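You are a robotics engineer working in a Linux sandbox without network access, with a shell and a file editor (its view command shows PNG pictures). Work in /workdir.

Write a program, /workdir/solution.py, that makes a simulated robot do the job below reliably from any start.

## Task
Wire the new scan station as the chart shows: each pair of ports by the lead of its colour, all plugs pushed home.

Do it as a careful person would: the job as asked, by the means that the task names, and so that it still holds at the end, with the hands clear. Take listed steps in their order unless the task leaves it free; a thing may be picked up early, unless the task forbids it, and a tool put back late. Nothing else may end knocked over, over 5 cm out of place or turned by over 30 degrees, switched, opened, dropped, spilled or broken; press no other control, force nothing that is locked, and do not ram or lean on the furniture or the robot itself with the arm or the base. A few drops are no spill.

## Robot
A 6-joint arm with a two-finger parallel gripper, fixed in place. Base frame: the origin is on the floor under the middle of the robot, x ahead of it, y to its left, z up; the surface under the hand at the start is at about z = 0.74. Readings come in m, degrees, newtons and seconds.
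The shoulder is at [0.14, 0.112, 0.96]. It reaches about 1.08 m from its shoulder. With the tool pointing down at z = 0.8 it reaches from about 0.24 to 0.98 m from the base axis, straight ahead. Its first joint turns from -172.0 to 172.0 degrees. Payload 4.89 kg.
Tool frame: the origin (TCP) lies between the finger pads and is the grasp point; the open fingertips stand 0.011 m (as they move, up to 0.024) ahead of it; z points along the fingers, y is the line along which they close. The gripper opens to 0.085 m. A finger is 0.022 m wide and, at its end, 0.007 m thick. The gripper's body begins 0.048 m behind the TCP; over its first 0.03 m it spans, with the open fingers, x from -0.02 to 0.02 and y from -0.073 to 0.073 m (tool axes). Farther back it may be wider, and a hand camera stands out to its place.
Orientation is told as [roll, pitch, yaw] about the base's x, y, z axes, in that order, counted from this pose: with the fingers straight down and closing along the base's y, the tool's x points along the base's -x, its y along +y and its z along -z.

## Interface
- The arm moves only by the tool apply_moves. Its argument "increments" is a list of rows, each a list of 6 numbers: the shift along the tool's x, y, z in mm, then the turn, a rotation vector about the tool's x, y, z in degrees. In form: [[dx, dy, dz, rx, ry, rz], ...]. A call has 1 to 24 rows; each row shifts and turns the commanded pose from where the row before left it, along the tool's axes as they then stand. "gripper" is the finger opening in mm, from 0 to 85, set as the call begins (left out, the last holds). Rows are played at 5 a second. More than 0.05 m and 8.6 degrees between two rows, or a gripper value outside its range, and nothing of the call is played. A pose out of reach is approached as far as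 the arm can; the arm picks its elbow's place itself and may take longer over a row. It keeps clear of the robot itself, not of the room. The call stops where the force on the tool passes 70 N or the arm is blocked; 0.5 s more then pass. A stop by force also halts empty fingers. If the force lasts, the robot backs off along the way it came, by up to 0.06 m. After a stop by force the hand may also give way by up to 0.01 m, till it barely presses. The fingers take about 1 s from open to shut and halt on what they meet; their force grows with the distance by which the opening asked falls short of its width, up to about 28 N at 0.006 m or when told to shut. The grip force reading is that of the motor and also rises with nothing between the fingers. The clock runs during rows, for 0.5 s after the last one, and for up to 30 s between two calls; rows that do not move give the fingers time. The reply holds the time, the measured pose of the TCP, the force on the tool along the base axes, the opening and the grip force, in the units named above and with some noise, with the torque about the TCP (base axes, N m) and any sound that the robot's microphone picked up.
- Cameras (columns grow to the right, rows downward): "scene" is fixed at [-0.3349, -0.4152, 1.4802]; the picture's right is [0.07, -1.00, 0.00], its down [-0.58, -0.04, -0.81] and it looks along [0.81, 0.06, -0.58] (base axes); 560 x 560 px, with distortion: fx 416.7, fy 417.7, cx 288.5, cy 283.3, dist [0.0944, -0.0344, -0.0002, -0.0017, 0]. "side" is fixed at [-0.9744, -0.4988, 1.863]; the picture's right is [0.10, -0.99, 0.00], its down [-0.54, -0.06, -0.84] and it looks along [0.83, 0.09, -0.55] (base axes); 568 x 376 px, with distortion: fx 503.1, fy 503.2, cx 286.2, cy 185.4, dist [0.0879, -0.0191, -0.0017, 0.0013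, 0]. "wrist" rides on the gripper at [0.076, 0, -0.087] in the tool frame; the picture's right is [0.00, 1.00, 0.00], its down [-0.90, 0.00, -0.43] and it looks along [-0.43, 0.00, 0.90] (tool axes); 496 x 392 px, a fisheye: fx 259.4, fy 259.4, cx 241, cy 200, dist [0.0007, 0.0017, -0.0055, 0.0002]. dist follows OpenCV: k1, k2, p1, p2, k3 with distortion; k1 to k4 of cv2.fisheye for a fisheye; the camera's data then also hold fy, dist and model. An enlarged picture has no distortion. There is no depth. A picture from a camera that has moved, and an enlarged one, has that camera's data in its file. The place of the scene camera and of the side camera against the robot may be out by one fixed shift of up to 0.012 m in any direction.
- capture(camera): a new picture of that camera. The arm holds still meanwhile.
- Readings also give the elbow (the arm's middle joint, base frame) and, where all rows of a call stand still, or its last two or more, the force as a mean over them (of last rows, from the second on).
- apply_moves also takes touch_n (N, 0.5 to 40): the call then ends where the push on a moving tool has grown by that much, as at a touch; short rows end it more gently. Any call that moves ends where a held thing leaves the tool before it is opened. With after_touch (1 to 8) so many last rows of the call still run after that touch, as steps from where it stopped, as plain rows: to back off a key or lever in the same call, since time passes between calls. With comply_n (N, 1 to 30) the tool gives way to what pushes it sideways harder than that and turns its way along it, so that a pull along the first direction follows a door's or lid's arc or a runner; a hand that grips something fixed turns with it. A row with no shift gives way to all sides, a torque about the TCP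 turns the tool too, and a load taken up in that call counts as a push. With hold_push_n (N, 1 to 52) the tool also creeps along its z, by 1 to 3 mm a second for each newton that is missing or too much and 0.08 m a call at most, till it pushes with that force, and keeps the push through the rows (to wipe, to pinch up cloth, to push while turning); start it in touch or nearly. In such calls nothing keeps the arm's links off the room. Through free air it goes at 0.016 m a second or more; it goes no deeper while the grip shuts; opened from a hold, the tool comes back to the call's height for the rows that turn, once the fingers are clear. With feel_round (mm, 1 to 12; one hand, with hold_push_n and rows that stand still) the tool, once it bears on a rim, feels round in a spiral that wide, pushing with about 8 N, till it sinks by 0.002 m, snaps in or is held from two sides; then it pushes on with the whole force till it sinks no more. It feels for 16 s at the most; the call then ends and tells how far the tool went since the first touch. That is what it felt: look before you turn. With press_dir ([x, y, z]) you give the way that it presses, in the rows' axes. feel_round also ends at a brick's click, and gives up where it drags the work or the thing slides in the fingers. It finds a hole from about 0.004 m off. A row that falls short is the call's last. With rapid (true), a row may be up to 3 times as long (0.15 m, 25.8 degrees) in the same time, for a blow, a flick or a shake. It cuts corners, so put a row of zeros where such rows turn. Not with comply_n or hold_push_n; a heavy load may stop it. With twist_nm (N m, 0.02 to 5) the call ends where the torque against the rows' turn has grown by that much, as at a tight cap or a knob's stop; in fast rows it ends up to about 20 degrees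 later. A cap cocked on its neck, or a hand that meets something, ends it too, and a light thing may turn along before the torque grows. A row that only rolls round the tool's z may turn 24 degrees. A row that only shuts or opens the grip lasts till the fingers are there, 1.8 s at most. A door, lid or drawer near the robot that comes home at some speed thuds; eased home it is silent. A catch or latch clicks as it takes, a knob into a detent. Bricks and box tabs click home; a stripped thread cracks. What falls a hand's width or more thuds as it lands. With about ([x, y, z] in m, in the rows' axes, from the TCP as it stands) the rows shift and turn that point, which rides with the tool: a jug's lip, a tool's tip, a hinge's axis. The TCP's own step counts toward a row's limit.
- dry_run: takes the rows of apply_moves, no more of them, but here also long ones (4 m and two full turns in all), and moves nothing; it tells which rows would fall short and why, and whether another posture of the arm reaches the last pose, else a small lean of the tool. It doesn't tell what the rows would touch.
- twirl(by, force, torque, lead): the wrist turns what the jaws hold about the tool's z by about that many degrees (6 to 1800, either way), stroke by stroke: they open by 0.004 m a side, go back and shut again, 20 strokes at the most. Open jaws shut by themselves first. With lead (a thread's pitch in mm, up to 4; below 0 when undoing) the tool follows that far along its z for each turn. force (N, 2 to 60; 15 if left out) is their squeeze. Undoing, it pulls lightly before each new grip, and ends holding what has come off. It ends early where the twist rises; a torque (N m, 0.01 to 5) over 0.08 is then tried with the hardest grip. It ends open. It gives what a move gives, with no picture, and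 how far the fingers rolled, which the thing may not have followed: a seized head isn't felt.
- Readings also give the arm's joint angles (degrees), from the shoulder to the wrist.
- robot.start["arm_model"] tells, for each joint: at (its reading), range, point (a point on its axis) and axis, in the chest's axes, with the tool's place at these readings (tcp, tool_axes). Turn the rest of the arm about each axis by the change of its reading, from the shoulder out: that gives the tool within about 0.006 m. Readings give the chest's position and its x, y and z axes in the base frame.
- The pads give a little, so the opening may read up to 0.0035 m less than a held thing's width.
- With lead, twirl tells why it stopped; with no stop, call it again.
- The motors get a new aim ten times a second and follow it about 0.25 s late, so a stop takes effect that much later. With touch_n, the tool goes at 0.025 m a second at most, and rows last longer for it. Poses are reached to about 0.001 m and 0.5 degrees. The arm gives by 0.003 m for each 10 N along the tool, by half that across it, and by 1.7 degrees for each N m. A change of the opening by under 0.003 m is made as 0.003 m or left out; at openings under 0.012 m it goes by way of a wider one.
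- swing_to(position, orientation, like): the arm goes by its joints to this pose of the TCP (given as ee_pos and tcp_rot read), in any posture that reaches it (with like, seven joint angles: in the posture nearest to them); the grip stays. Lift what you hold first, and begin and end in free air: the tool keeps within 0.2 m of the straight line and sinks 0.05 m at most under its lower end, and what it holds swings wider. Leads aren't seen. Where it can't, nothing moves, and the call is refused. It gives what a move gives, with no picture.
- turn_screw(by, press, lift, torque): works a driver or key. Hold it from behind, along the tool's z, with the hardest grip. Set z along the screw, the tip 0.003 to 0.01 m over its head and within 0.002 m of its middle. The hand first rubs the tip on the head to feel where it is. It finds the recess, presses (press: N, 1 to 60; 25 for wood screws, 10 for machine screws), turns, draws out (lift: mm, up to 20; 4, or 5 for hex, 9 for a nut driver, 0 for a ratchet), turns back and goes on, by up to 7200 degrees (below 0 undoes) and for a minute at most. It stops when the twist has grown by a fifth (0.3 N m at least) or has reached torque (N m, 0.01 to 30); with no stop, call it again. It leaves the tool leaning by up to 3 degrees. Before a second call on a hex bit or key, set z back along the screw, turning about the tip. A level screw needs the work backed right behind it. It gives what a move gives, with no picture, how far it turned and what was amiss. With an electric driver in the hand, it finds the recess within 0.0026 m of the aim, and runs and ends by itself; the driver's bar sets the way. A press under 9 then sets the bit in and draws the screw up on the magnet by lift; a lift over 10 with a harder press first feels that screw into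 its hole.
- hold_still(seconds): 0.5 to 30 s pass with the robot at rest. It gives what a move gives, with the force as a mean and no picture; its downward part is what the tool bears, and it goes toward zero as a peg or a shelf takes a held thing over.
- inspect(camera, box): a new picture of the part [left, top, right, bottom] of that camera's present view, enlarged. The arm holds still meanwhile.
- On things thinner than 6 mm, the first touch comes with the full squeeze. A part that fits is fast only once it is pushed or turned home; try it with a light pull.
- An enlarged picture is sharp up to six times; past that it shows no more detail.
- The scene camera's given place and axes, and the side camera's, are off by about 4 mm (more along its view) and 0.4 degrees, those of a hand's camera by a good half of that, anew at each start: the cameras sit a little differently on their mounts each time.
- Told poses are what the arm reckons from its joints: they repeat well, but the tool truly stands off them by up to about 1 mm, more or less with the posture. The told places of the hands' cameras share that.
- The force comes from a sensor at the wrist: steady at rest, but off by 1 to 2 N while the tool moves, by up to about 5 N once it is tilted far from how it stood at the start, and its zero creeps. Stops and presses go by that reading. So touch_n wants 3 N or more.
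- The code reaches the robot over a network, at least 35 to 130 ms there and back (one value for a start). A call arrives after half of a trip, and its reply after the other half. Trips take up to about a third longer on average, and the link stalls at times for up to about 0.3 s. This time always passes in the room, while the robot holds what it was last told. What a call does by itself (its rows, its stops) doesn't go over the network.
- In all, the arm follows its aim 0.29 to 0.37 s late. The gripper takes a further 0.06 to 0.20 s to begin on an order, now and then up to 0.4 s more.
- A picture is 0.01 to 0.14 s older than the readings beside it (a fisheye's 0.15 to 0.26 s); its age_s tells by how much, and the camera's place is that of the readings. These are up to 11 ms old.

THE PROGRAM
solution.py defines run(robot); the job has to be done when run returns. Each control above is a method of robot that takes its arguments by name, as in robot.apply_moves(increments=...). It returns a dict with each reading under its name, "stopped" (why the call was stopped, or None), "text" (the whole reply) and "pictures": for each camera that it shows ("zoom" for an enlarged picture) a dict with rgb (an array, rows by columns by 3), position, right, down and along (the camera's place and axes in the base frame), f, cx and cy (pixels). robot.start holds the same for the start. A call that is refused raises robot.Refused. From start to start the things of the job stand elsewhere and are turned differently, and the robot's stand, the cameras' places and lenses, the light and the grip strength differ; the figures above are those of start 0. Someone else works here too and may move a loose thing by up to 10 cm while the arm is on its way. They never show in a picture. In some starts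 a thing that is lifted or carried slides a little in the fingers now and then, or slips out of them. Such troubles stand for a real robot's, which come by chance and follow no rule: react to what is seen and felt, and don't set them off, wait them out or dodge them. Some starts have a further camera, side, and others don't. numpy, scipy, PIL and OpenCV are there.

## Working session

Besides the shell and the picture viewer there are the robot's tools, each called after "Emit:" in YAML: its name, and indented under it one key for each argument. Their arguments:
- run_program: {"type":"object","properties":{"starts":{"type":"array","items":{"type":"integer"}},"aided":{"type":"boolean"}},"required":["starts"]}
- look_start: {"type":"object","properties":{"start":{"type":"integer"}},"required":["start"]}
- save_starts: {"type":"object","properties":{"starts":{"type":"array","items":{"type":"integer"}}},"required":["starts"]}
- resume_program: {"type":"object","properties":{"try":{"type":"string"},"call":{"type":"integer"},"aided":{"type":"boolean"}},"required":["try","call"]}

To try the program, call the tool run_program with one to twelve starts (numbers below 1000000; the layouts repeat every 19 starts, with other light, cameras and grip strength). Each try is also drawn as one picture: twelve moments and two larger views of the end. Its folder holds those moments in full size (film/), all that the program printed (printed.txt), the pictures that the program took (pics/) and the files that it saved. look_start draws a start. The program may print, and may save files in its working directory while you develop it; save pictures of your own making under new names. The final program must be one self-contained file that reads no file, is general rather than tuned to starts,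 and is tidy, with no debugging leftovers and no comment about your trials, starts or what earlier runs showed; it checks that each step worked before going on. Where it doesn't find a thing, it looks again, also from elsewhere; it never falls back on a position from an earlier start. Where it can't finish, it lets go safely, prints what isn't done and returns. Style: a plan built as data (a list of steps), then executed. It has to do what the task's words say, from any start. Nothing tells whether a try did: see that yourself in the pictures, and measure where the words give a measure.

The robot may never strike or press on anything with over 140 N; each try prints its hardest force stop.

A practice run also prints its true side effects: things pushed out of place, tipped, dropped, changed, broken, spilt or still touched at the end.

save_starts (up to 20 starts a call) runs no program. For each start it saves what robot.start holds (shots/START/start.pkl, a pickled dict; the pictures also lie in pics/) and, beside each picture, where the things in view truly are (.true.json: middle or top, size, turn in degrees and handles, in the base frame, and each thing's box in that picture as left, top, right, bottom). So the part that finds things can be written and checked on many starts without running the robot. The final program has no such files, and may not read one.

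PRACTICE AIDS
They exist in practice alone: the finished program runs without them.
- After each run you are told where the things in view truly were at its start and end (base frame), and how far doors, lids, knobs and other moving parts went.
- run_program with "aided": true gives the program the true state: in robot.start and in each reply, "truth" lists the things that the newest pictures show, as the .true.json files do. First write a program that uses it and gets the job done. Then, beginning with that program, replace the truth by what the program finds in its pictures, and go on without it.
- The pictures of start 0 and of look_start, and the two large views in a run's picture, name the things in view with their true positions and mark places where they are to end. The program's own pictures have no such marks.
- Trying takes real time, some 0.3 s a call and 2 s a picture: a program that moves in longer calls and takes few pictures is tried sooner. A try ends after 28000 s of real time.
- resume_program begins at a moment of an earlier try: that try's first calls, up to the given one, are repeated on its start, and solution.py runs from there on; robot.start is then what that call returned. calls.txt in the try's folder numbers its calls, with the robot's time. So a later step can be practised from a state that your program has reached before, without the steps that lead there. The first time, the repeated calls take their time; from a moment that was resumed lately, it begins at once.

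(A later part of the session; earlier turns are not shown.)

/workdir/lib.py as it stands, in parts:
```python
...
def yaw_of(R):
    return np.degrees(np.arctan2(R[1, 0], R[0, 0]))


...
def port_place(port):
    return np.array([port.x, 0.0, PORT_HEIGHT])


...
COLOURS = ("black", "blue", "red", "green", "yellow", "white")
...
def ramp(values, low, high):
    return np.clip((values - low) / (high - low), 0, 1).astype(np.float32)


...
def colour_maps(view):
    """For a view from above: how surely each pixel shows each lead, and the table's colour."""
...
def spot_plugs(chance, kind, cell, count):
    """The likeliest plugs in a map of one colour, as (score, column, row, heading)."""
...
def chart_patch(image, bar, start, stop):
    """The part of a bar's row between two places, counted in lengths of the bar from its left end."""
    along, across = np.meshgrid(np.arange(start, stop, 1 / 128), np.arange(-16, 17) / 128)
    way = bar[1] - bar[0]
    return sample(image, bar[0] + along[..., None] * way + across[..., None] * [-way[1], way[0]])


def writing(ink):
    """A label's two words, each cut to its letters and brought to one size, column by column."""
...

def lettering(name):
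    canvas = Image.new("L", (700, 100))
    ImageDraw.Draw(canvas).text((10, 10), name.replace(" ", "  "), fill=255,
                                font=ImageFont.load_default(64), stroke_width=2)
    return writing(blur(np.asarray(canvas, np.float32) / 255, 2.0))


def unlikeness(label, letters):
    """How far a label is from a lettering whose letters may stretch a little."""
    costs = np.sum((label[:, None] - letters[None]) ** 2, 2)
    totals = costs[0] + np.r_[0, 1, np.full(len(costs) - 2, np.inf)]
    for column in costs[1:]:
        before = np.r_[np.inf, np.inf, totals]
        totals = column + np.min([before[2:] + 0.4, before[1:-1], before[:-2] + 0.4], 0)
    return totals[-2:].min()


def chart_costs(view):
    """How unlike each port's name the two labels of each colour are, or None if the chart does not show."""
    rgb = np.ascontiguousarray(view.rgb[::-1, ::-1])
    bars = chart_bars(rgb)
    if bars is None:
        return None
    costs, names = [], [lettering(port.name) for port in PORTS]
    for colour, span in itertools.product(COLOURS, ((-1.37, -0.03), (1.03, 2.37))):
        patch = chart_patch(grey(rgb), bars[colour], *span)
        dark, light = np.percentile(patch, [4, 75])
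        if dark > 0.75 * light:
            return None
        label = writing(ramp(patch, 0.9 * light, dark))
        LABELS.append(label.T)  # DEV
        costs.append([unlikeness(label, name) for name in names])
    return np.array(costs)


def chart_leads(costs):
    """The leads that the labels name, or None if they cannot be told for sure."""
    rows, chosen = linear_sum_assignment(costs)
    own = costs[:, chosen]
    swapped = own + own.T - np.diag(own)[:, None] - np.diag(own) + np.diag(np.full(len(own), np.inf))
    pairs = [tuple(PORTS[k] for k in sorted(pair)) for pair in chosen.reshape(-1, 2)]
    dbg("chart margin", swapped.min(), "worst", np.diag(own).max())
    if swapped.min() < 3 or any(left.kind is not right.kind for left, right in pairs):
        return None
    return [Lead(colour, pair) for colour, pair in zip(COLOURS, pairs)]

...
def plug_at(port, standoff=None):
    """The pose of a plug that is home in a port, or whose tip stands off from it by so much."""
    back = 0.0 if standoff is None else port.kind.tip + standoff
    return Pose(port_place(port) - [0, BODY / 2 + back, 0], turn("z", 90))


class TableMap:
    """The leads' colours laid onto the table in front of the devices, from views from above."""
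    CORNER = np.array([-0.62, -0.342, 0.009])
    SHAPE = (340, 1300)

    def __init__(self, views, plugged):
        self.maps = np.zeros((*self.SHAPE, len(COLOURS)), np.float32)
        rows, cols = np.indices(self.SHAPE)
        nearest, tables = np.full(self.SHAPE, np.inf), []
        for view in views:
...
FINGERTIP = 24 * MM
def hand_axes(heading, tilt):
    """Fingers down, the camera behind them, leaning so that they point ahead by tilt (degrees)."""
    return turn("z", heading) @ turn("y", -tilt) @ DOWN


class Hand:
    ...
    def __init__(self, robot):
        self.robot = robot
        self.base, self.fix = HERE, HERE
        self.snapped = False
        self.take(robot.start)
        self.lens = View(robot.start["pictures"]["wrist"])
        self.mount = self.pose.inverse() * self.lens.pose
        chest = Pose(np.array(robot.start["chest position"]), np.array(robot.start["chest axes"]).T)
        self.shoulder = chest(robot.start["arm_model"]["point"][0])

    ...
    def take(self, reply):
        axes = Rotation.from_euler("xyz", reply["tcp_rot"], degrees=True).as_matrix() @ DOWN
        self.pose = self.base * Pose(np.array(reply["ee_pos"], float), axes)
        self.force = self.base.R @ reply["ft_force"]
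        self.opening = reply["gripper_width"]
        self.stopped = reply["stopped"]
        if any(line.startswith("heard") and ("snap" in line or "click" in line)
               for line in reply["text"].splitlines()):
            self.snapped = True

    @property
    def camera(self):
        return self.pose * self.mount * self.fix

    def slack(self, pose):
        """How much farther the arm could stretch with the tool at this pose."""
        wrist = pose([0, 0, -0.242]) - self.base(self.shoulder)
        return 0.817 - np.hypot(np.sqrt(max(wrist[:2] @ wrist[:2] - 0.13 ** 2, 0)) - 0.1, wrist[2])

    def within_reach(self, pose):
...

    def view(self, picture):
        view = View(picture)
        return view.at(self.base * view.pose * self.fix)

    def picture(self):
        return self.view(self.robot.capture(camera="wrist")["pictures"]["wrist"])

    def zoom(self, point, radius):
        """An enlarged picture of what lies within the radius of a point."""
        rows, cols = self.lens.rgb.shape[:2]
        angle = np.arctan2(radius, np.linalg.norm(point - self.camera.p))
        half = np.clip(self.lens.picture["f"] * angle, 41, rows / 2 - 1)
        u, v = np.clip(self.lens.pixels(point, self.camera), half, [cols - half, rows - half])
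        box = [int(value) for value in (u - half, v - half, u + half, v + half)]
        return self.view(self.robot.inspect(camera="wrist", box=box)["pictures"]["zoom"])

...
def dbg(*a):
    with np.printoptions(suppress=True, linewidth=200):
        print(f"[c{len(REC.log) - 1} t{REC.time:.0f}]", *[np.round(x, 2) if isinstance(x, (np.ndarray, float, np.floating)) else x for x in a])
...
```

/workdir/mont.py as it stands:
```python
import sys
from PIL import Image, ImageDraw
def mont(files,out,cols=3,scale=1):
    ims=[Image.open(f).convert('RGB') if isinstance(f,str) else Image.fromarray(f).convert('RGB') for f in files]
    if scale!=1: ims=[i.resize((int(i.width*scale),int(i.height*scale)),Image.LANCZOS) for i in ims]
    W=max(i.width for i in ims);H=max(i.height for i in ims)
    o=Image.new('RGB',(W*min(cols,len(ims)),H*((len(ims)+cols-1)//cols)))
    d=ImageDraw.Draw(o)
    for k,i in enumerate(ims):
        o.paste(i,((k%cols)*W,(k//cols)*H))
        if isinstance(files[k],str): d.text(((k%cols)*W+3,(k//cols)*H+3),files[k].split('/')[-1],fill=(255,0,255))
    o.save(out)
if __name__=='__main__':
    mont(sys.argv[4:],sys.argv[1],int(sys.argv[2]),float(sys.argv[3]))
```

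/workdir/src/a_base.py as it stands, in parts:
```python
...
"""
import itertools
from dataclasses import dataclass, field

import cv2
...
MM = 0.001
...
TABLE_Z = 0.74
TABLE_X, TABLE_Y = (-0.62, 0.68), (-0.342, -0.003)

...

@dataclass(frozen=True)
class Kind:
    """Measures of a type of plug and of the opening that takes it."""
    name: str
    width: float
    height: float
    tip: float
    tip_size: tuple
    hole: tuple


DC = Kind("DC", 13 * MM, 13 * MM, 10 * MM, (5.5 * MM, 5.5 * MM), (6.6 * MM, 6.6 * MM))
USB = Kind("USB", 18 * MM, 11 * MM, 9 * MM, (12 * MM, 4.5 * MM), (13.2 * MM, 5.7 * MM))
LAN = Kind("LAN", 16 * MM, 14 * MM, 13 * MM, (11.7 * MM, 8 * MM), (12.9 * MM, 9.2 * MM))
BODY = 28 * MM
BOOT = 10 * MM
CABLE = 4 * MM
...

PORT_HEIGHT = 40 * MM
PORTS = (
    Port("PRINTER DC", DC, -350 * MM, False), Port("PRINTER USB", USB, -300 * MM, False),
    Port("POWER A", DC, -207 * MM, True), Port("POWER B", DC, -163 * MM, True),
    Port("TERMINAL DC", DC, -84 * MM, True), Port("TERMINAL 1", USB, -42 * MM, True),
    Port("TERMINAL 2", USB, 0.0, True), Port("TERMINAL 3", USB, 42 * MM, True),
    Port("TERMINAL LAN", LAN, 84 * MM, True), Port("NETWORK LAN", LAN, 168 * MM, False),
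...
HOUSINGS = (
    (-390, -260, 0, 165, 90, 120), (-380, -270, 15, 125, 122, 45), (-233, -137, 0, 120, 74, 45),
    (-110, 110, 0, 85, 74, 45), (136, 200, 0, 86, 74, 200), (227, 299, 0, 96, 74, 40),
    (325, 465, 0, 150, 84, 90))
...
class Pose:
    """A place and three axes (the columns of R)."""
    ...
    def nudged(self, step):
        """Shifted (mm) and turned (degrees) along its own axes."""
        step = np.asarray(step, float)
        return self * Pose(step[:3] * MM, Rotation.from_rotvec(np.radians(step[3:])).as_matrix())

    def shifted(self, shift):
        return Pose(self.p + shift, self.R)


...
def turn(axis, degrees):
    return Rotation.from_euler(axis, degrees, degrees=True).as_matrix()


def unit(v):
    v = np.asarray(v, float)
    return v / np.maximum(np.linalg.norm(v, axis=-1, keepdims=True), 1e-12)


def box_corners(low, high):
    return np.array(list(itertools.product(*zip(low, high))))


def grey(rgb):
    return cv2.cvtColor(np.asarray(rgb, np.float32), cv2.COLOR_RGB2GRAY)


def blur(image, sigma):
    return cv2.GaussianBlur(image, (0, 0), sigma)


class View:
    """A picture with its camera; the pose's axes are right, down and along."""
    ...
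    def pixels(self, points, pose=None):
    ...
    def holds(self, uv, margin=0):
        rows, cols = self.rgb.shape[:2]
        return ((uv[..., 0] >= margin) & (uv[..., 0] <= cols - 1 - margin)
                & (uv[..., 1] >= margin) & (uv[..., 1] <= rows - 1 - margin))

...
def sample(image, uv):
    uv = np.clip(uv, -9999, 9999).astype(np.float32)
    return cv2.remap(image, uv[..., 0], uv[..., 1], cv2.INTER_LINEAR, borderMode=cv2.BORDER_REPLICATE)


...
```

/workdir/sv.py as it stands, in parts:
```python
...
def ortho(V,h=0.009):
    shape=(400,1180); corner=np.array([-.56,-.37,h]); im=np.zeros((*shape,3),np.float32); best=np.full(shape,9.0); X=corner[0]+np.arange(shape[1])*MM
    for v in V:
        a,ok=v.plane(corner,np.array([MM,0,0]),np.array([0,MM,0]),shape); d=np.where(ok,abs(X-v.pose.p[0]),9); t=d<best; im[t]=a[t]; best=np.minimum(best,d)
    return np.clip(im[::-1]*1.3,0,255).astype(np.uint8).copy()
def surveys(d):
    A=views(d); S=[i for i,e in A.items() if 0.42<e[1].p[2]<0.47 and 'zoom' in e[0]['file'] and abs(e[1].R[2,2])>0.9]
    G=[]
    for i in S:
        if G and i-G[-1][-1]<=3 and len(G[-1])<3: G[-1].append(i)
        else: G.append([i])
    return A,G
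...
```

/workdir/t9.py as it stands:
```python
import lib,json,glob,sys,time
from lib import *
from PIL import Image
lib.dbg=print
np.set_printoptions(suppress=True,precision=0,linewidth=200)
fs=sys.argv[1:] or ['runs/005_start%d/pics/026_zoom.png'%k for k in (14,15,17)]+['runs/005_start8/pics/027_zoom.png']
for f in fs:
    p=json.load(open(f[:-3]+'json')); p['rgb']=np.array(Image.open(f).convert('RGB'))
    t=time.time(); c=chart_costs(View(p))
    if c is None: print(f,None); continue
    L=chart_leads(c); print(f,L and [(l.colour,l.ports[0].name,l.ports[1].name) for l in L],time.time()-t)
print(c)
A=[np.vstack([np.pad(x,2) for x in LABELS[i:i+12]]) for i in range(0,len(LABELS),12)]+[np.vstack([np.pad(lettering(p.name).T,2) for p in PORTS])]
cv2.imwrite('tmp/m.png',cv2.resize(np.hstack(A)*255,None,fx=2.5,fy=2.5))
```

```bash
cd /workdir; python3 - <<'E'
s=open('src/e_chart.py').read()
old=s[s.index("def lettering(name)"):s.index("def unlikeness")]
new='''def lettering(name):
    """A port's name as the chart would print it, whose figure one stands on a foot."""
    canvas = Image.new("L", (700, 100))
    draw = ImageDraw.Draw(canvas)
    draw.text((10, 10), name.replace(" ", "  "), fill=255, font=ImageFont.load_default(64), stroke_width=2)
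    if name.endswith("1"):
        _, _, right, bottom = canvas.getbbox()
        draw.rectangle([right - 22, bottom - 9, right + 10, bottom - 1], fill=255)
    return writing(blur(np.asarray(canvas, np.float32) / 255, 2.0))


'''
s=s.replace(old,new)
s=s.replace('''        patch = chart_patch(grey(rgb), bars[colour], *span)
        dark, light = np.percentile(patch, [4, 75])
        if dark > 0.75 * light:
            return None
        label = writing(ramp(patch, 0.9 * light, dark))
''','''        patch = chart_patch(grey(rgb), bars[colour], *span)
        dark, light = np.percentile(patch, [4, 75])
        ink = ramp(patch, 0.9 * light, min(dark, 0.75 * light))
        ink[:, ndimage.maximum_filter1d(np.minimum(ink[0], ink[-1]), 7) > 0.25] = 0
        if np.sum(ink.max(0) > 0.8) < 30:
            return None
        label = writing(ink)
''').replace("((-1.37, -0.03), (1.03, 2.37))","((-1.37, -0.035), (1.035, 2.37))").replace("swapped.min() < 3 ","swapped.min() < 20 ").replace("    rows, chosen = linear_sum_assignment(costs)","    _, chosen = linear_sum_assignment(costs)")
open('src/e_chart.py','w').write(s)

s=open('src/a_base.py').read()
s=s.replace("import itertools\nfrom dataclasses import dataclass, field\n","import functools\nimport itertools\nfrom collections import Counter\nfrom dataclasses import dataclass\n")
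s=s.replace('''PORT_HEIGHT = 40 * MM
''','''@dataclass(frozen=True)
class Lead:
    """A lead and the two ports that the chart gives it, the left one first."""
    colour: str
    ports: tuple

    @property
    def kind(self):
        return self.ports[0].kind


PORT_HEIGHT = 40 * MM
''')
open('src/a_base.py','w').write(s)

s=open('src/f_hand.py').read()
s=s.replace("        self.snapped = False\n        self.take","        self.heard = set()\n        self.take")
old=s[s.index("        if any(line.startswith"):s.index("    @property\n    def camera")]
s=s.replace(old,'''        self.listen(reply)

    def listen(self, reply):
        self.heard |= {sound for sound in ("snap", "pop") if sound in str(reply.get("heard"))}

''')
s=s.replace('''    def view(self, picture):
        view = View(picture)
''','''    def view(self, reply, name):
        self.listen(reply)
        view = View(reply["pictures"][name])
''').replace('self.view(self.robot.capture(camera="wrist")["pictures"]["wrist"])','self.view(self.robot.capture(camera="wrist"), "wrist")').replace('self.view(self.robot.inspect(camera="wrist", box=box)["pictures"]["zoom"])','self.view(self.robot.inspect(camera="wrist", box=box), "zoom")')
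open('src/f_hand.py','w').write(s)
E
cat > src/e_table.py <<'E'


# ------------------------------------------------------------------- the map of the table

def plug_at(port, standoff=None):
    """The pose of a plug that is home in a port, or whose tip stands off from it by so much."""
    back = 0.0 if standoff is None else port.kind.tip + standoff
    return Pose(port_place(port) - [0, BODY / 2 + back, 0], turn("z", 90))


def lying(place, heading, thickness):
    """The pose of a plug or a piece of cord that lies flat on the table."""
    return Pose(np.array([place[0], place[1], thickness / 2]), turn("z", heading))


def cord_height(points, ports):
    """How high a cord's top is at these points, as it hangs from the ports down to the table."""
    heights = np.full(len(points), CABLE)
    for port in ports:
        share = ramp(np.hypot(points[:, 0] - port.x, points[:, 1] + BODY + BOOT), 0, 0.17)
        heights = np.maximum(heights, CABLE + (PORT_HEIGHT - CABLE / 2) * np.cos(share * np.pi / 2) ** 2)
    return heights


class TableMap:
    """The leads' colours laid onto the table in front of the devices, from views from above."""
    CORNER = np.array([TABLE_X[0], TABLE_Y[0], 9 * MM])
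    SHAPE = (340, 1300)

    def __init__(self, views, plugged):
        self.plugged = dict(plugged)
        self.maps = np.zeros((*self.SHAPE, len(COLOURS)), np.float32)
        self.eyes = np.zeros((*self.SHAPE, 3))
        rows, cols = np.indices(self.SHAPE)
        nearest, tables = np.full(self.SHAPE, np.inf), []
        for view in views:
            maps, table = colour_maps(view)
            tables.append(table)
            for port in plugged:
                half = np.array([BODY, port.kind.width, port.kind.height]) / 2 + 3 * MM
                fill(maps, view.pixels(plug_at(port)(box_corners(-half, half))))
            uv = view.pixels(self.CORNER + np.dstack([cols, rows, 0 * rows]) * MM)
            col, row = self.cell(view.pose.p)
            distance = np.where(view.holds(uv), np.hypot(cols - col, rows - row), np.inf)
            take, nearest = distance < nearest, np.minimum(distance, nearest)
            self.maps[take] = np.dstack([sample(maps[..., k], uv) for k in range(len(COLOURS))])[take]
            self.eyes[take] = view.pose.p
        self.table = np.median(tables, 0)

    def cell(self, points):
        return (np.asarray(points)[..., :2] - self.CORNER[:2]) / MM

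    def of(self, colour):
        return self.maps[..., COLOURS.index(colour)].copy()

    def plugs(self, lead, count):
        """The poses of up to so many of a lead's plugs that lie on the table, the likeliest first."""
        chance = self.of(lead.colour)
        rows, cols = np.nonzero(cv2.blur(chance, (9, 9)) > 0.55)
        if not len(rows):
            return []
        top, left = max(rows.min() - 50, 0), max(cols.min() - 50, 0)
        window = np.s_[top:rows.max() + 50, left:cols.max() + 50]
        hidden = self.maps[window].max(-1) - chance[window]
        spots = spot_plugs(chance[window] + 0.4 * hidden, lead.kind, MM, count)
        dbg(" spots", lead.colour, [round(float(s[0]), 2) for s in spots])
        return [lying(self.CORNER[:2] + np.array([col + left, row + top]) * MM, heading, lead.kind.height)
                for score, col, row, heading in spots if score > 0.6]

    def cord(self, lead, plug):
        """Follows the cord from a loose plug; returns poses along it that point toward the plug."""
        chance = blur(self.of(lead.colour), 1.2)
        poses = [plug.nudged([-(BODY / 2 + BOOT) / MM, 0, 0, 0, 0, 0])]
        bends = np.arange(-30, 31, 5)
        for _ in range(24):
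            turned = [poses[-1].nudged([0, 0, 0, 0, 0, bend]) for bend in bends]
            behind = np.array([pose(np.outer([-3, -6, -9, -12], [MM, 0, 0])) for pose in turned])
            scores = sample(chance, self.cell(behind)).mean(1) - 0.003 * abs(bends)
            if scores.max() < 0.3:
                break
            best = turned[np.argmax(scores)]
            poses.append(lying(best([-6 * MM, 0, 0]), yaw_of(best.R), CABLE))
        return poses[1:]

    def points(self, lead, plug=None, cord=()):
        """Points on what shows of a lead, leaving out one plug and a stretch of its cord."""
        mask = (blur(self.of(lead.colour), 0.8) > 0.5).astype(np.uint8)
        if plug is not None:
            half = np.array([BODY / 2 + lead.kind.tip + 3 * MM, lead.kind.width / 2 + 4 * MM, 0])
            fill(mask, self.cell(plug(box_corners(-half - [20 * MM, 0, 0], half))))
        for piece in cord:
            fill(mask, self.cell(piece(box_corners([-22 * MM, -5 * MM, 0], [6 * MM, 5 * MM, 0]))))
        bodies = cv2.morphologyEx(mask, cv2.MORPH_OPEN, cv2.getStructuringElement(cv2.MORPH_ELLIPSE, (10, 10)))
        rows, cols = 2 * np.array(np.nonzero(mask[::2, ::2]))
        points, eyes = self.CORNER + np.c_[cols, rows, 0 * rows] * MM, self.eyes[rows, cols]
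        heights = np.where(bodies[rows, cols], lead.kind.height,
                           cord_height(points, [port for port in lead.ports if port in self.plugged]))
        return eyes + (points - eyes) * ((eyes[:, 2] - heights) / (eyes[:, 2] - points[:, 2]))[:, None]


def fill(image, corners):
    """Blanks the part of an image that lies between the corners."""
    mask = np.zeros(image.shape[:2], np.uint8)
    cv2.fillConvexPoly(mask, cv2.convexHull(np.rint(np.clip(corners, -9999, 9999)).astype(np.int32)), 1)
    image[mask > 0] = 0
E
cat > src/g_room.py <<'E'


# ------------------------------------------------------- room for the hand, and the order

TILTS = (12.0, 20.0, 28.0)
PLAY = 8 * MM
LEG = 162 * MM

# Parts of the hand in mm: where each begins over the fingertips, how far it reaches ahead
# and behind, and how far it stands out beyond the face of a pad.
HAND_PARTS = np.array([(-5, 11, 11, 7), (6, 11, 11, 14), (40, 20, 20, 18), (50, 14, 14, 33),
                       (72, 20, 20, 52), (90, 38, 38, 30), (110, 65, 96, 32)]) * MM
FINGERS = HAND_PARTS[:2]


def grip_pose(thing, thickness, tilt):
    """Where the tool grips a plug or a cord, with the fingertips just clear of its underside."""
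    axes = hand_axes(yaw_of(thing.R), tilt + np.degrees(np.arcsin(thing.R[2, 0])))
    lowest = 1.1 * MM + 11 * MM * np.sin(np.radians(tilt))
    tip = thing([-2.5 * MM, 0, lowest - thickness / 2])
    tip[2] = max(tip[2], lowest)
    return Pose(tip - axes[:, 2] * FINGERTIP, axes)


def clearance(grip, width, points, parts):
    """How far the points are from the parts of the hand as it comes down, open, to a grip."""
    x, y, z = ((points - grip.p) @ grip.R).T
    low, ahead, behind, side = parts.T[..., None]
    gaps = np.max([-x - ahead, x - behind, abs(y) - (width + PLAY) / 2 - side, z + low - FINGERTIP], 0)
    return gaps.min(initial=0.1)


def housing_points():
    points = [(x, front, z) for left, right, front, _, top, _ in HOUSINGS
              for x in range(left, right + 1, 12) for z in (10, 40, top)]
    return np.array(points + [(x, 95, z) for x in range(-100, 101, 20) for z in (130, 180, 230)]) * MM


def tender_points(ports):
    """Points on plugged plugs and the cord right behind them, where a touch would lever them out."""
    points = [np.zeros((0, 3))]
    for port in ports:
        for along in np.arange(BODY / 2, -BODY / 2 - BOOT - 45 * MM, -7 * MM):
            side = port.kind.width / 2 if along > -BODY / 2 - MM else CABLE
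            points.append(plug_at(port)([(along, across, 6 * MM) for across in (-side, side)]))
    return np.concatenate(points)


def room(grip, width, loose, fast):
    """The room round a grip: from loose things to the fingers, and from fast ones to the whole hand."""
    return min(clearance(grip, width, loose, FINGERS), clearance(grip, width, fast, HAND_PARTS) - 3 * MM)


def choose_grip(thing, width, thickness, loose, fast):
    """The most upright grip that has room, or else the one with the most; and its room."""
    grips = [grip_pose(thing, thickness, tilt) for tilt in TILTS]
    rooms = [room(grip, width, loose, fast) for grip in grips]
    best = np.argmax(np.minimum(rooms, 1.5 * MM))
    return grips[best], rooms[best]


def match_plugs(lead, plugs, plugged):
    """Gives each loose plug of a lead the open port on its side, so that the cord gets no twist."""
    ports = [port for port in lead.ports if port not in plugged]
    if len(plugs) == 2:
        left = plugs[0].R[:, 1] + plugs[1].R[:, 1]
        plugs = sorted(plugs, key=lambda plug: -plug.p @ left)
    elif plugs:
        ports = sorted(ports, key=lambda port: abs(port.x - plugs[0].p[0]))
    return dict(zip(ports, plugs))


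def foreseen(lead, loose, plugged):
    """How a lead will lie once these of its ports are plugged: points on the cord that hangs
    from them, points on the rest of it, and the pose of its loose plug."""
    def line(*corners):
        return np.concatenate([np.linspace(a, b, int(np.linalg.norm(b - a) / (3 * MM)) + 2)
                               for a, b in zip(corners, corners[1:])])

    boot, bend = (np.array([-BODY / 2 - BOOT - back, 0, 0]) for back in (0, 15 * MM))
    far = bend - [LEG, 0, 0]
    ends = [plug_at(port) for port in plugged]
    rest, plug = np.zeros((0, 3)), None
    if len(plugged) == 2:
        left, right = ends
        reach = (right.p[0] - left.p[0]) / 2 - 30 * MM
        depth = np.sqrt(max(LEG ** 2 - reach ** 2, 0))
        hanging = line(left(boot), left(bend), left(bend - [depth, reach, 0]),
                       right(bend - [depth, -reach, 0]), right(bend), right(boot))
    else:
        (end,), (port,) = ends, plugged
        pull = loose[port](far) - end(bend)
        hanging = line(end(boot), end(bend), end(bend) + LEG * unit(pull))
        plug = loose.get(lead.ports[1 - lead.ports.index(port)])
        if plug is not None:
            plug = plug.shifted(plug.R[:, 0] * 0.8 * max(0, np.linalg.norm(pull) - LEG - 70 * MM))
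            rest = line(hanging[-1], plug(far), plug.p, *plug(box_corners(*np.outer([-1, 1], [BODY, lead.kind.width, 0]) / 2)))
            rest[:, 2] = CABLE
    hanging[:, 2] = cord_height(hanging, plugged)
    return hanging, rest, plug


def wiring_order(leads, loose, table):
    """The order of the ports in which the hand is least hindered by cords and plugs.

    loose gives the pose of the plug for each port that is to be plugged.
    """
    housings = housing_points()

    @functools.cache
    def lie(lead, done):
        plugged = tuple(port for port in lead.ports if port in done or port in table.plugged)
        if not done:
            return table.points(lead), np.zeros((0, 3)), None, tender_points(plugged)
        return *foreseen(lead, loose, plugged), tender_points(plugged)

    @functools.cache
    def hindrance(lead, port, own, other, done):
        plug = lie(lead, own)[2] if own else loose[port]
        hanging, rest, _, tender = lie(other, done)
        if other is lead:
            cords, tender = hanging if own else table.points(lead, plug), np.r_[tender, housings]
        else:
            cords = np.r_[hanging, rest]
        width, costs = lead.kind.width, []
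        for tilt in TILTS:
            grip, ready = (grip_pose(pose, lead.kind.height, tilt) for pose in (plug, plug_at(port, 8 * MM)))
            gaps = [clearance(grip, width, cords, FINGERS), clearance(grip, width, tender, HAND_PARTS),
                    clearance(ready, width, cords, FINGERS) if other is not lead else 0.1]
            costs.append(np.array([1, 2, 1]) @ (0.3 * ramp(np.array(gaps), 25 * MM, 0) ** 2
                                                + ramp(np.array(gaps), 4 * MM, -2 * MM)))
        return np.array(costs)

    @functools.cache
    def best(state):
        choices = []
        for k, (lead, own) in enumerate(zip(leads, state)):
            waiting = sum(len(done) + len(table.plugged.keys() & other.ports) == 1
                          for other, done in zip(leads, state) if other is not lead)
            for port in lead.ports:
                if port in loose and port not in own:
                    costs = sum(hindrance(lead, port, own, other, done) for other, done in zip(leads, state))
                    cost = min(costs + 0.01 * np.array(TILTS)) + 0.05 * waiting
                    later, order = best((*state[:k], own | {port}, *state[k + 1:]))
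                    choices.append((cost + later, ((lead, port, cost), *order)))
        return min(choices, key=lambda choice: choice[0], default=(0.0, ()))

    order = best((frozenset(),) * len(leads))[1]
    dbg("order", [(l.colour, p.name, round(float(c) - 0.12, 2)) for l, p, c in order])
    return [(lead, port) for lead, port, _ in order]


def choose_tug(lead, plug, table, others, fast):
    """A grip on a plug's cord and a shift of it that draw the plug into the open, or None."""
    cord = table.cord(lead, plug)
    loose = np.r_[others, table.points(lead, plug, cord)]
    shifts = [np.array([back, side, 0]) * MM for back in range(0, -81, -20) for side in range(-75, 76, 15)]
    choices = []
    for k, piece in list(enumerate(cord))[2::2]:
        grip, space = choose_grip(piece, CABLE + 4 * MM, CABLE, loose, fast)
        if space < 0:
            continue
        for shift in shifts:
            moved = plug.shifted(plug.R @ (shift * [1, 1 - k / 32, 1]))
            end = grip.shifted(plug.R @ shift)
            if end.p[1] > TABLE_Y[0] + 0.03 and clearance(end, CABLE, fast, HAND_PARTS) > 5 * MM:
                gained = room(grip_pose(moved, lead.kind.height, TILTS[0]), lead.kind.width, loose, fast)
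                worth = min(gained, 12 * MM) + min(space, 4 * MM) - 0.04 * np.linalg.norm(shift) - 0.2 * MM * k
                choices.append((worth, grip, end, gained, k, shift))
    if not choices:
        return None
    _, grip, end, gained, k, shift = max(choices, key=lambda choice: choice[0])
    dbg(" tug", len(cord), k, shift / MM, gained / MM)
    return (grip, end) if gained > 0 else None
E
cat src/[a-z]_*.py > lib.py; python3 t9.py 2>&1 | cut -c1-150
cat > t10.py <<'E'
# planner on recorded first surveys
import sys,time,lib,pickle
from sv import *
lib.dbg=lambda *a: print(*a) if a[0]=='order' else None
P={p.name:p for p in PORTS}
leads=[Lead(c,(P[a],P[b])) for c,a,b in [("black","PRINTER DC","POWER A"),("blue","PRINTER USB","TERMINAL 1"),("red","POWER B","TERMINAL DC"),("green","TERMINAL 3","SCANNER USB"),("yellow","TERMINAL LAN","NETWORK LAN"),("white","TERMINAL 2","SCALE USB")]]
if __name__=='__main__':
  for d in sys.argv[1:]:
    A,G=surveys(d); t=time.time(); T=TableMap([view(A[i]) for i in G[0]],{}); loose={}
    for l in leads: loose.update(match_plugs(l,T.plugs(l,2),{}))
    t1=time.time(); wiring_order(leads,loose,T); print(len(loose),t1-t,time.time()-t1)
E
python3 t10.py runs/008_start0 runs/008_start14
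```

```text
[ WARN:0@1.717] global loadsave.cpp:1063 imwrite_ Unsupported depth image for selected encoder is fallbacked to CV_8U.
chart margin 83.77645368650559 worst 47.84003474749623
runs/005_start14/pics/026_zoom.png [('black', 'PRINTER DC', 'POWER A'), ('blue', 'PRINTER USB', 'TERMINAL 1'), ('red', 'POWER B', 'TERMINAL DC'), ('gr
chart margin 84.06623111758381 worst 46.6752832373604
runs/005_start15/pics/026_zoom.png [('black', 'PRINTER DC', 'POWER A'), ('blue', 'PRINTER USB', 'TERMINAL 1'), ('red', 'POWER B', 'TERMINAL DC'), ('gr
chart margin 81.58224572390321 worst 44.72131507396698
runs/005_start17/pics/026_zoom.png [('black', 'PRINTER DC', 'POWER A'), ('blue', 'PRINTER USB', 'TERMINAL 1'), ('red', 'POWER B', 'TERMINAL DC'), ('gr
chart margin 71.65068699680269 worst 43.62544423229991
runs/005_start8/pics/027_zoom.png [('black', 'PRINTER DC', 'POWER A'), ('blue', 'PRINTER USB', 'TERMINAL 1'), ('red', 'POWER B', 'TERMINAL DC'), ('gre
[[187. 177.  44. 143. 202. 197. 235. 218. 180. 157. 178. 185.]
 [ 35.  93. 168. 166. 126. 195. 203. 196. 195. 189. 167. 197.]
 [204. 213. 193. 233. 114.  44. 103.  96. 136. 194. 204. 225.]
 [ 94.  29. 177. 156. 173. 196. 175. 167. 168. 164. 111. 139.]
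 [152. 143. 117.  41. 196. 185. 201. 170. 205. 166. 149. 147.]
 [140. 190. 202. 217.  35. 111. 126. 108.  98. 176. 174. 188.]
 [198. 171. 223. 195. 105.  90.  81.  43. 105. 170. 163. 181.]
 [166. 105. 186. 159. 153. 183. 159. 147. 158. 162.  32.  89.]
 [206. 184. 210. 242. 105. 139. 129. 112.  37. 117. 167. 190.]
 [190. 158. 170. 190. 167. 191. 182. 161. 106.  26. 153. 166.]
 [210. 186. 225. 217. 112. 113.  43.  77. 115. 182. 180. 199.]
 [198. 153. 216. 199. 192. 219. 201. 197. 192. 196. 104.  39.]]
order [('red', 'POWER B', 0.0), ('red', 'TERMINAL DC', 0.0), ('yellow', 'TERMINAL LAN', 0.11), ('yellow', 'NETWORK LAN', 0.15), ('green', 'SCANNER USB', 0.13), ('green', 'TERMINAL 3', 0.77), ('blue', 'PRINTER USB', 0.1), ('blue', 'TERMINAL 1', 1.45), ('black', 'POWER A', 0.59), ('black', 'PRINTER DC', 0.0), ('white', 'TERMINAL 2', 0.1), ('white', 'SCALE USB', 0.14)]
12 1.9791843891143799 1.003849744796753
order [('yellow', 'TERMINAL LAN', 1.3), ('yellow', 'NETWORK LAN', 0.14), ('green', 'TERMINAL 3', 0.34), ('green', 'SCANNER USB', 1.98), ('red', 'TERMINAL DC', 0.03), ('blue', 'TERMINAL 1', 0.67), ('blue', 'PRINTER USB', 0.05), ('red', 'POWER B', 0.0), ('black', 'POWER A', 0.27), ('black', 'PRINTER DC', 0.0), ('white', 'TERMINAL 2', 0.13), ('white', 'SCALE USB', 0.33)]
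12 1.2352657318115234 0.9569926261901855
```

```bash
cd /workdir; cat > pv.py <<'E'
# picture of a table map: orthophoto + points + plugs
import sys,lib
from sv import *
from t10 import leads
RGB=dict(black=(0,0,0),blue=(0,80,255),red=(255,0,0),green=(0,200,0),yellow=(255,160,0),white=(255,0,255))
def px(p): p=np.asarray(p); return np.stack([(p[...,0]+.56)/MM,399-(p[...,1]+.37)/MM],-1)
def draw(V,plugged,model=None):
    T=TableMap(V,plugged); im=ortho(V); im=cv2.resize(im,None,fx=1.5,fy=1.5)
    loose={}
    for l in leads:
        for q in px(T.points(l))*1.5: cv2.circle(im,tuple(int(v) for v in q),0,RGB[l.colour],-1)
        n=sum(p not in plugged for p in l.ports)
        m=match_plugs(l,T.plugs(l,n) if n else [],plugged); loose.update(m)
        for port,g in m.items():
            c=g([(a*.011-.0025,b*(l.kind.width/2+.011),0) for a,b in((1,1),(1,-1),(-1,-1),(-1,1))]); cv2.polylines(im,[(px(c)*1.5).astype(np.int32)],True,(0,255,255),1)
    if model:
        for l in leads:
            for pl in model(l):
                h,r,g=foreseen(l,loose,pl); cv2.polylines(im,[(px(h)*1.5).astype(np.int32)],False,RGB[l.colour],1)
    return im
if __name__=='__main__':
    ims=[]
    for d in sys.argv[1:]:
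        A,G=surveys(d); ims.append(draw([view(A[i]) for i in G[0]],{},lambda l:[l.ports]))
    mont(ims,'tmp/m.png',1,1)
E
python3 pv.py runs/008_start0 runs/008_start14
```

```text
(no output)
```

View /workdir/tmp/m.png

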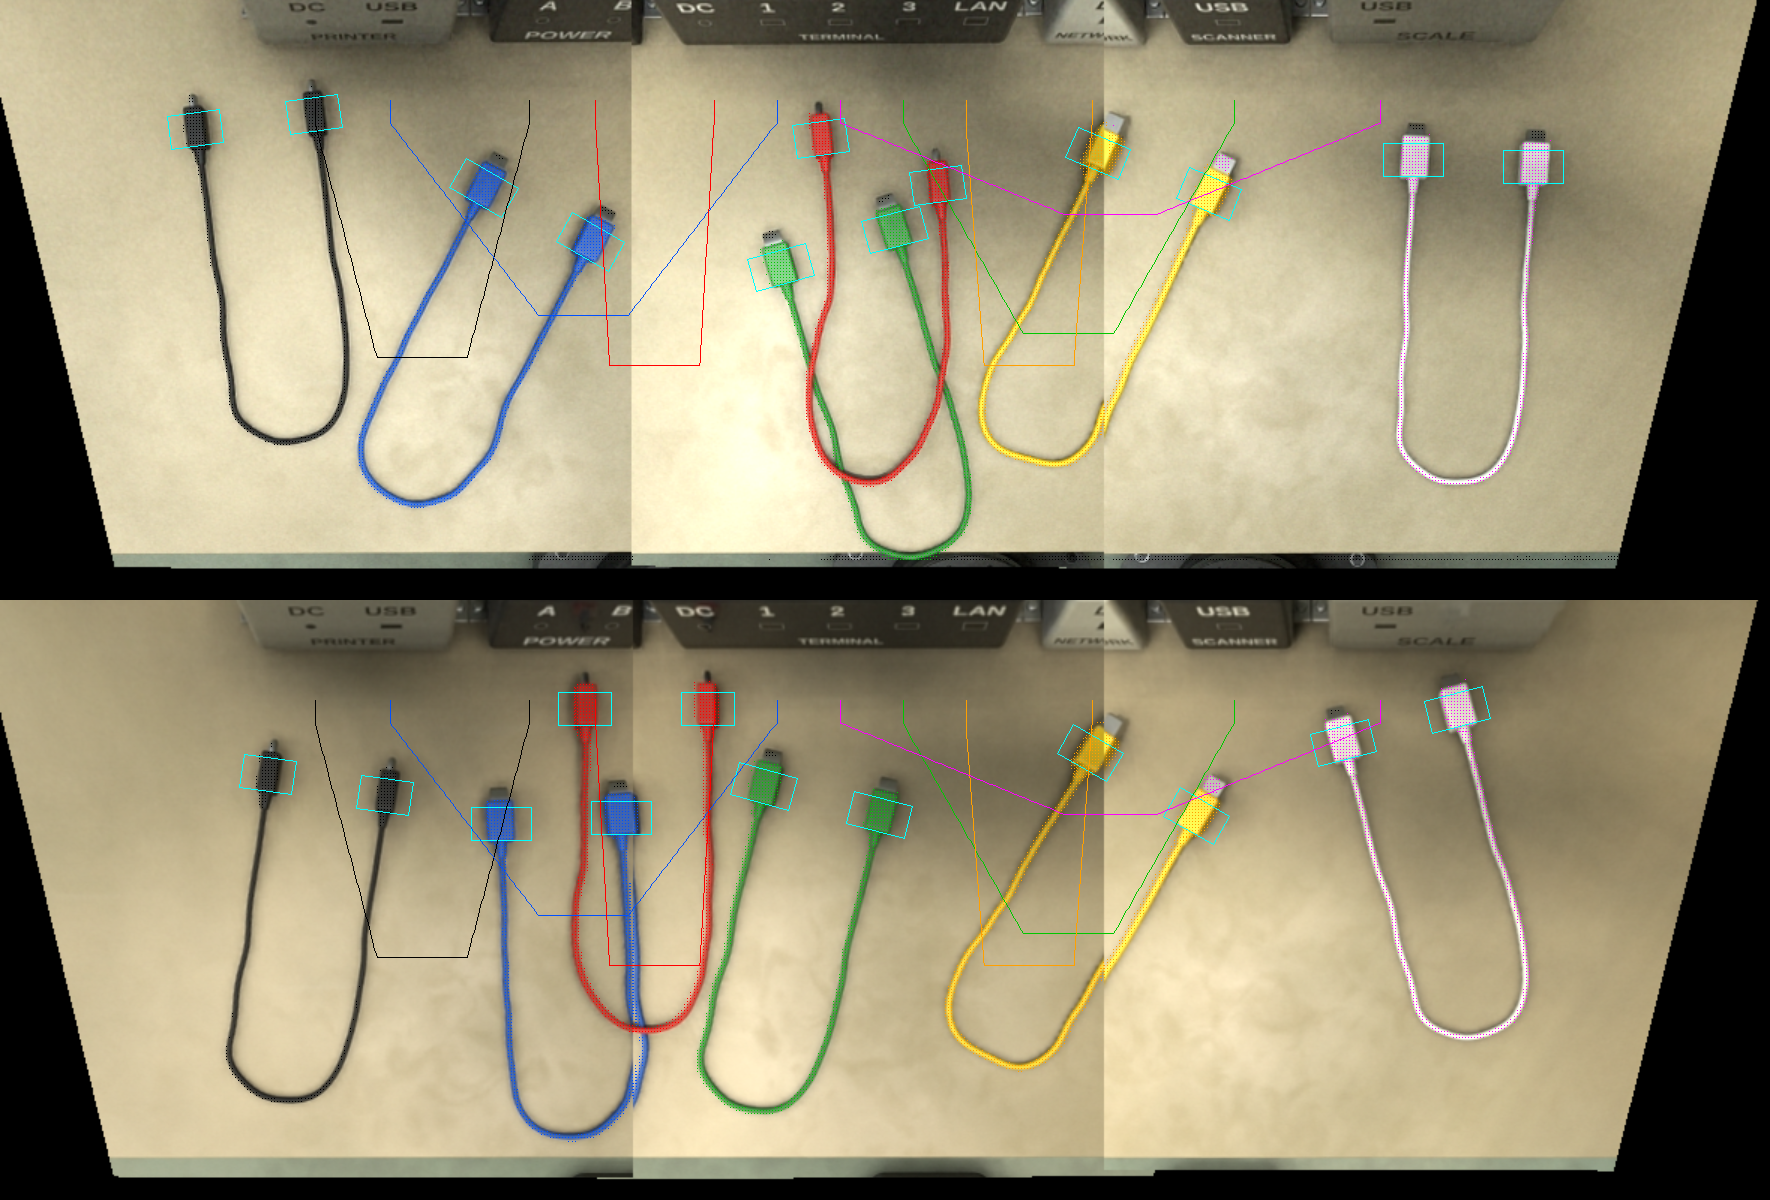

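```bash
cd /workdir; python3 - <<'E'
s=open('src/e_table.py').read()
s=s.replace('''    def __init__(self, views, plugged):
''','''    def __init__(self, views, leads, plugged):
''').replace('''        self.table = np.median(tables, 0)
''','''        self.table = np.median(tables, 0)
        self.plugs = {lead: self.spot(lead, len(set(lead.ports) - set(plugged))) for lead in leads}
        for lead, colour in itertools.product(leads, ("black", "white")):
            half = np.array([BODY, lead.kind.width, 0]) / 2 + [3 * MM, 3 * MM, 0]
            for plug in self.plugs[lead]:
                rear = -half if colour != lead.colour else half * [1, -1, 0]
                fill(self.maps[..., COLOURS.index(colour)], self.cell(plug(box_corners(rear, half + [lead.kind.tip, 0, 0]))))
''').replace("    def plugs(self, lead, count):","    def spot(self, lead, count):").replace("        if not len(rows):\n","        if not count or not len(rows):\n").replace("SHAPE = (340, 1300)","SHAPE = (332, 1300)")
open('src/e_table.py','w').write(s)
s=open('src/a_base.py').read()
s=s.replace("(-0.342, -0.003)","(-0.335, -0.003)")
open('src/a_base.py','w').write(s)
s=open('t10.py').read()
s=s.replace("for i in G[0]],{})","for i in G[0]],leads,{})").replace("T.plugs(l,2)","T.plugs[l]")
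open('t10.py','w').write(s)
s=open('pv.py').read()
s=s.replace("TableMap(V,plugged)","TableMap(V,leads,plugged)").replace("T.plugs(l,n) if n else []","T.plugs[l]")
open('pv.py','w').write(s)
E
cat src/[a-z]_*.py > lib.py;python3 t10.py runs/008_start0 runs/008_start14
```

```text
order [('red', 'POWER B', 0.0), ('red', 'TERMINAL DC', 0.0), ('yellow', 'TERMINAL LAN', 0.0), ('yellow', 'NETWORK LAN', 0.0), ('green', 'SCANNER USB', 0.01), ('green', 'TERMINAL 3', 0.77), ('blue', 'PRINTER USB', 0.0), ('blue', 'TERMINAL 1', 1.35), ('black', 'POWER A', 0.59), ('black', 'PRINTER DC', 0.0), ('white', 'TERMINAL 2', 0.1), ('white', 'SCALE USB', 0.14)]
12 1.3845336437225342 0.836920976638794
order [('yellow', 'TERMINAL LAN', 1.3), ('yellow', 'NETWORK LAN', 0.0), ('green', 'TERMINAL 3', 0.21), ('green', 'SCANNER USB', 1.98), ('red', 'TERMINAL DC', 0.0), ('blue', 'TERMINAL 1', 0.56), ('blue', 'PRINTER USB', 0.05), ('red', 'POWER B', 0.0), ('black', 'POWER A', 0.27), ('black', 'PRINTER DC', 0.0), ('white', 'TERMINAL 2', 0.13), ('white', 'SCALE USB', 0.33)]
12 0.9999711513519287 0.8271605968475342
```

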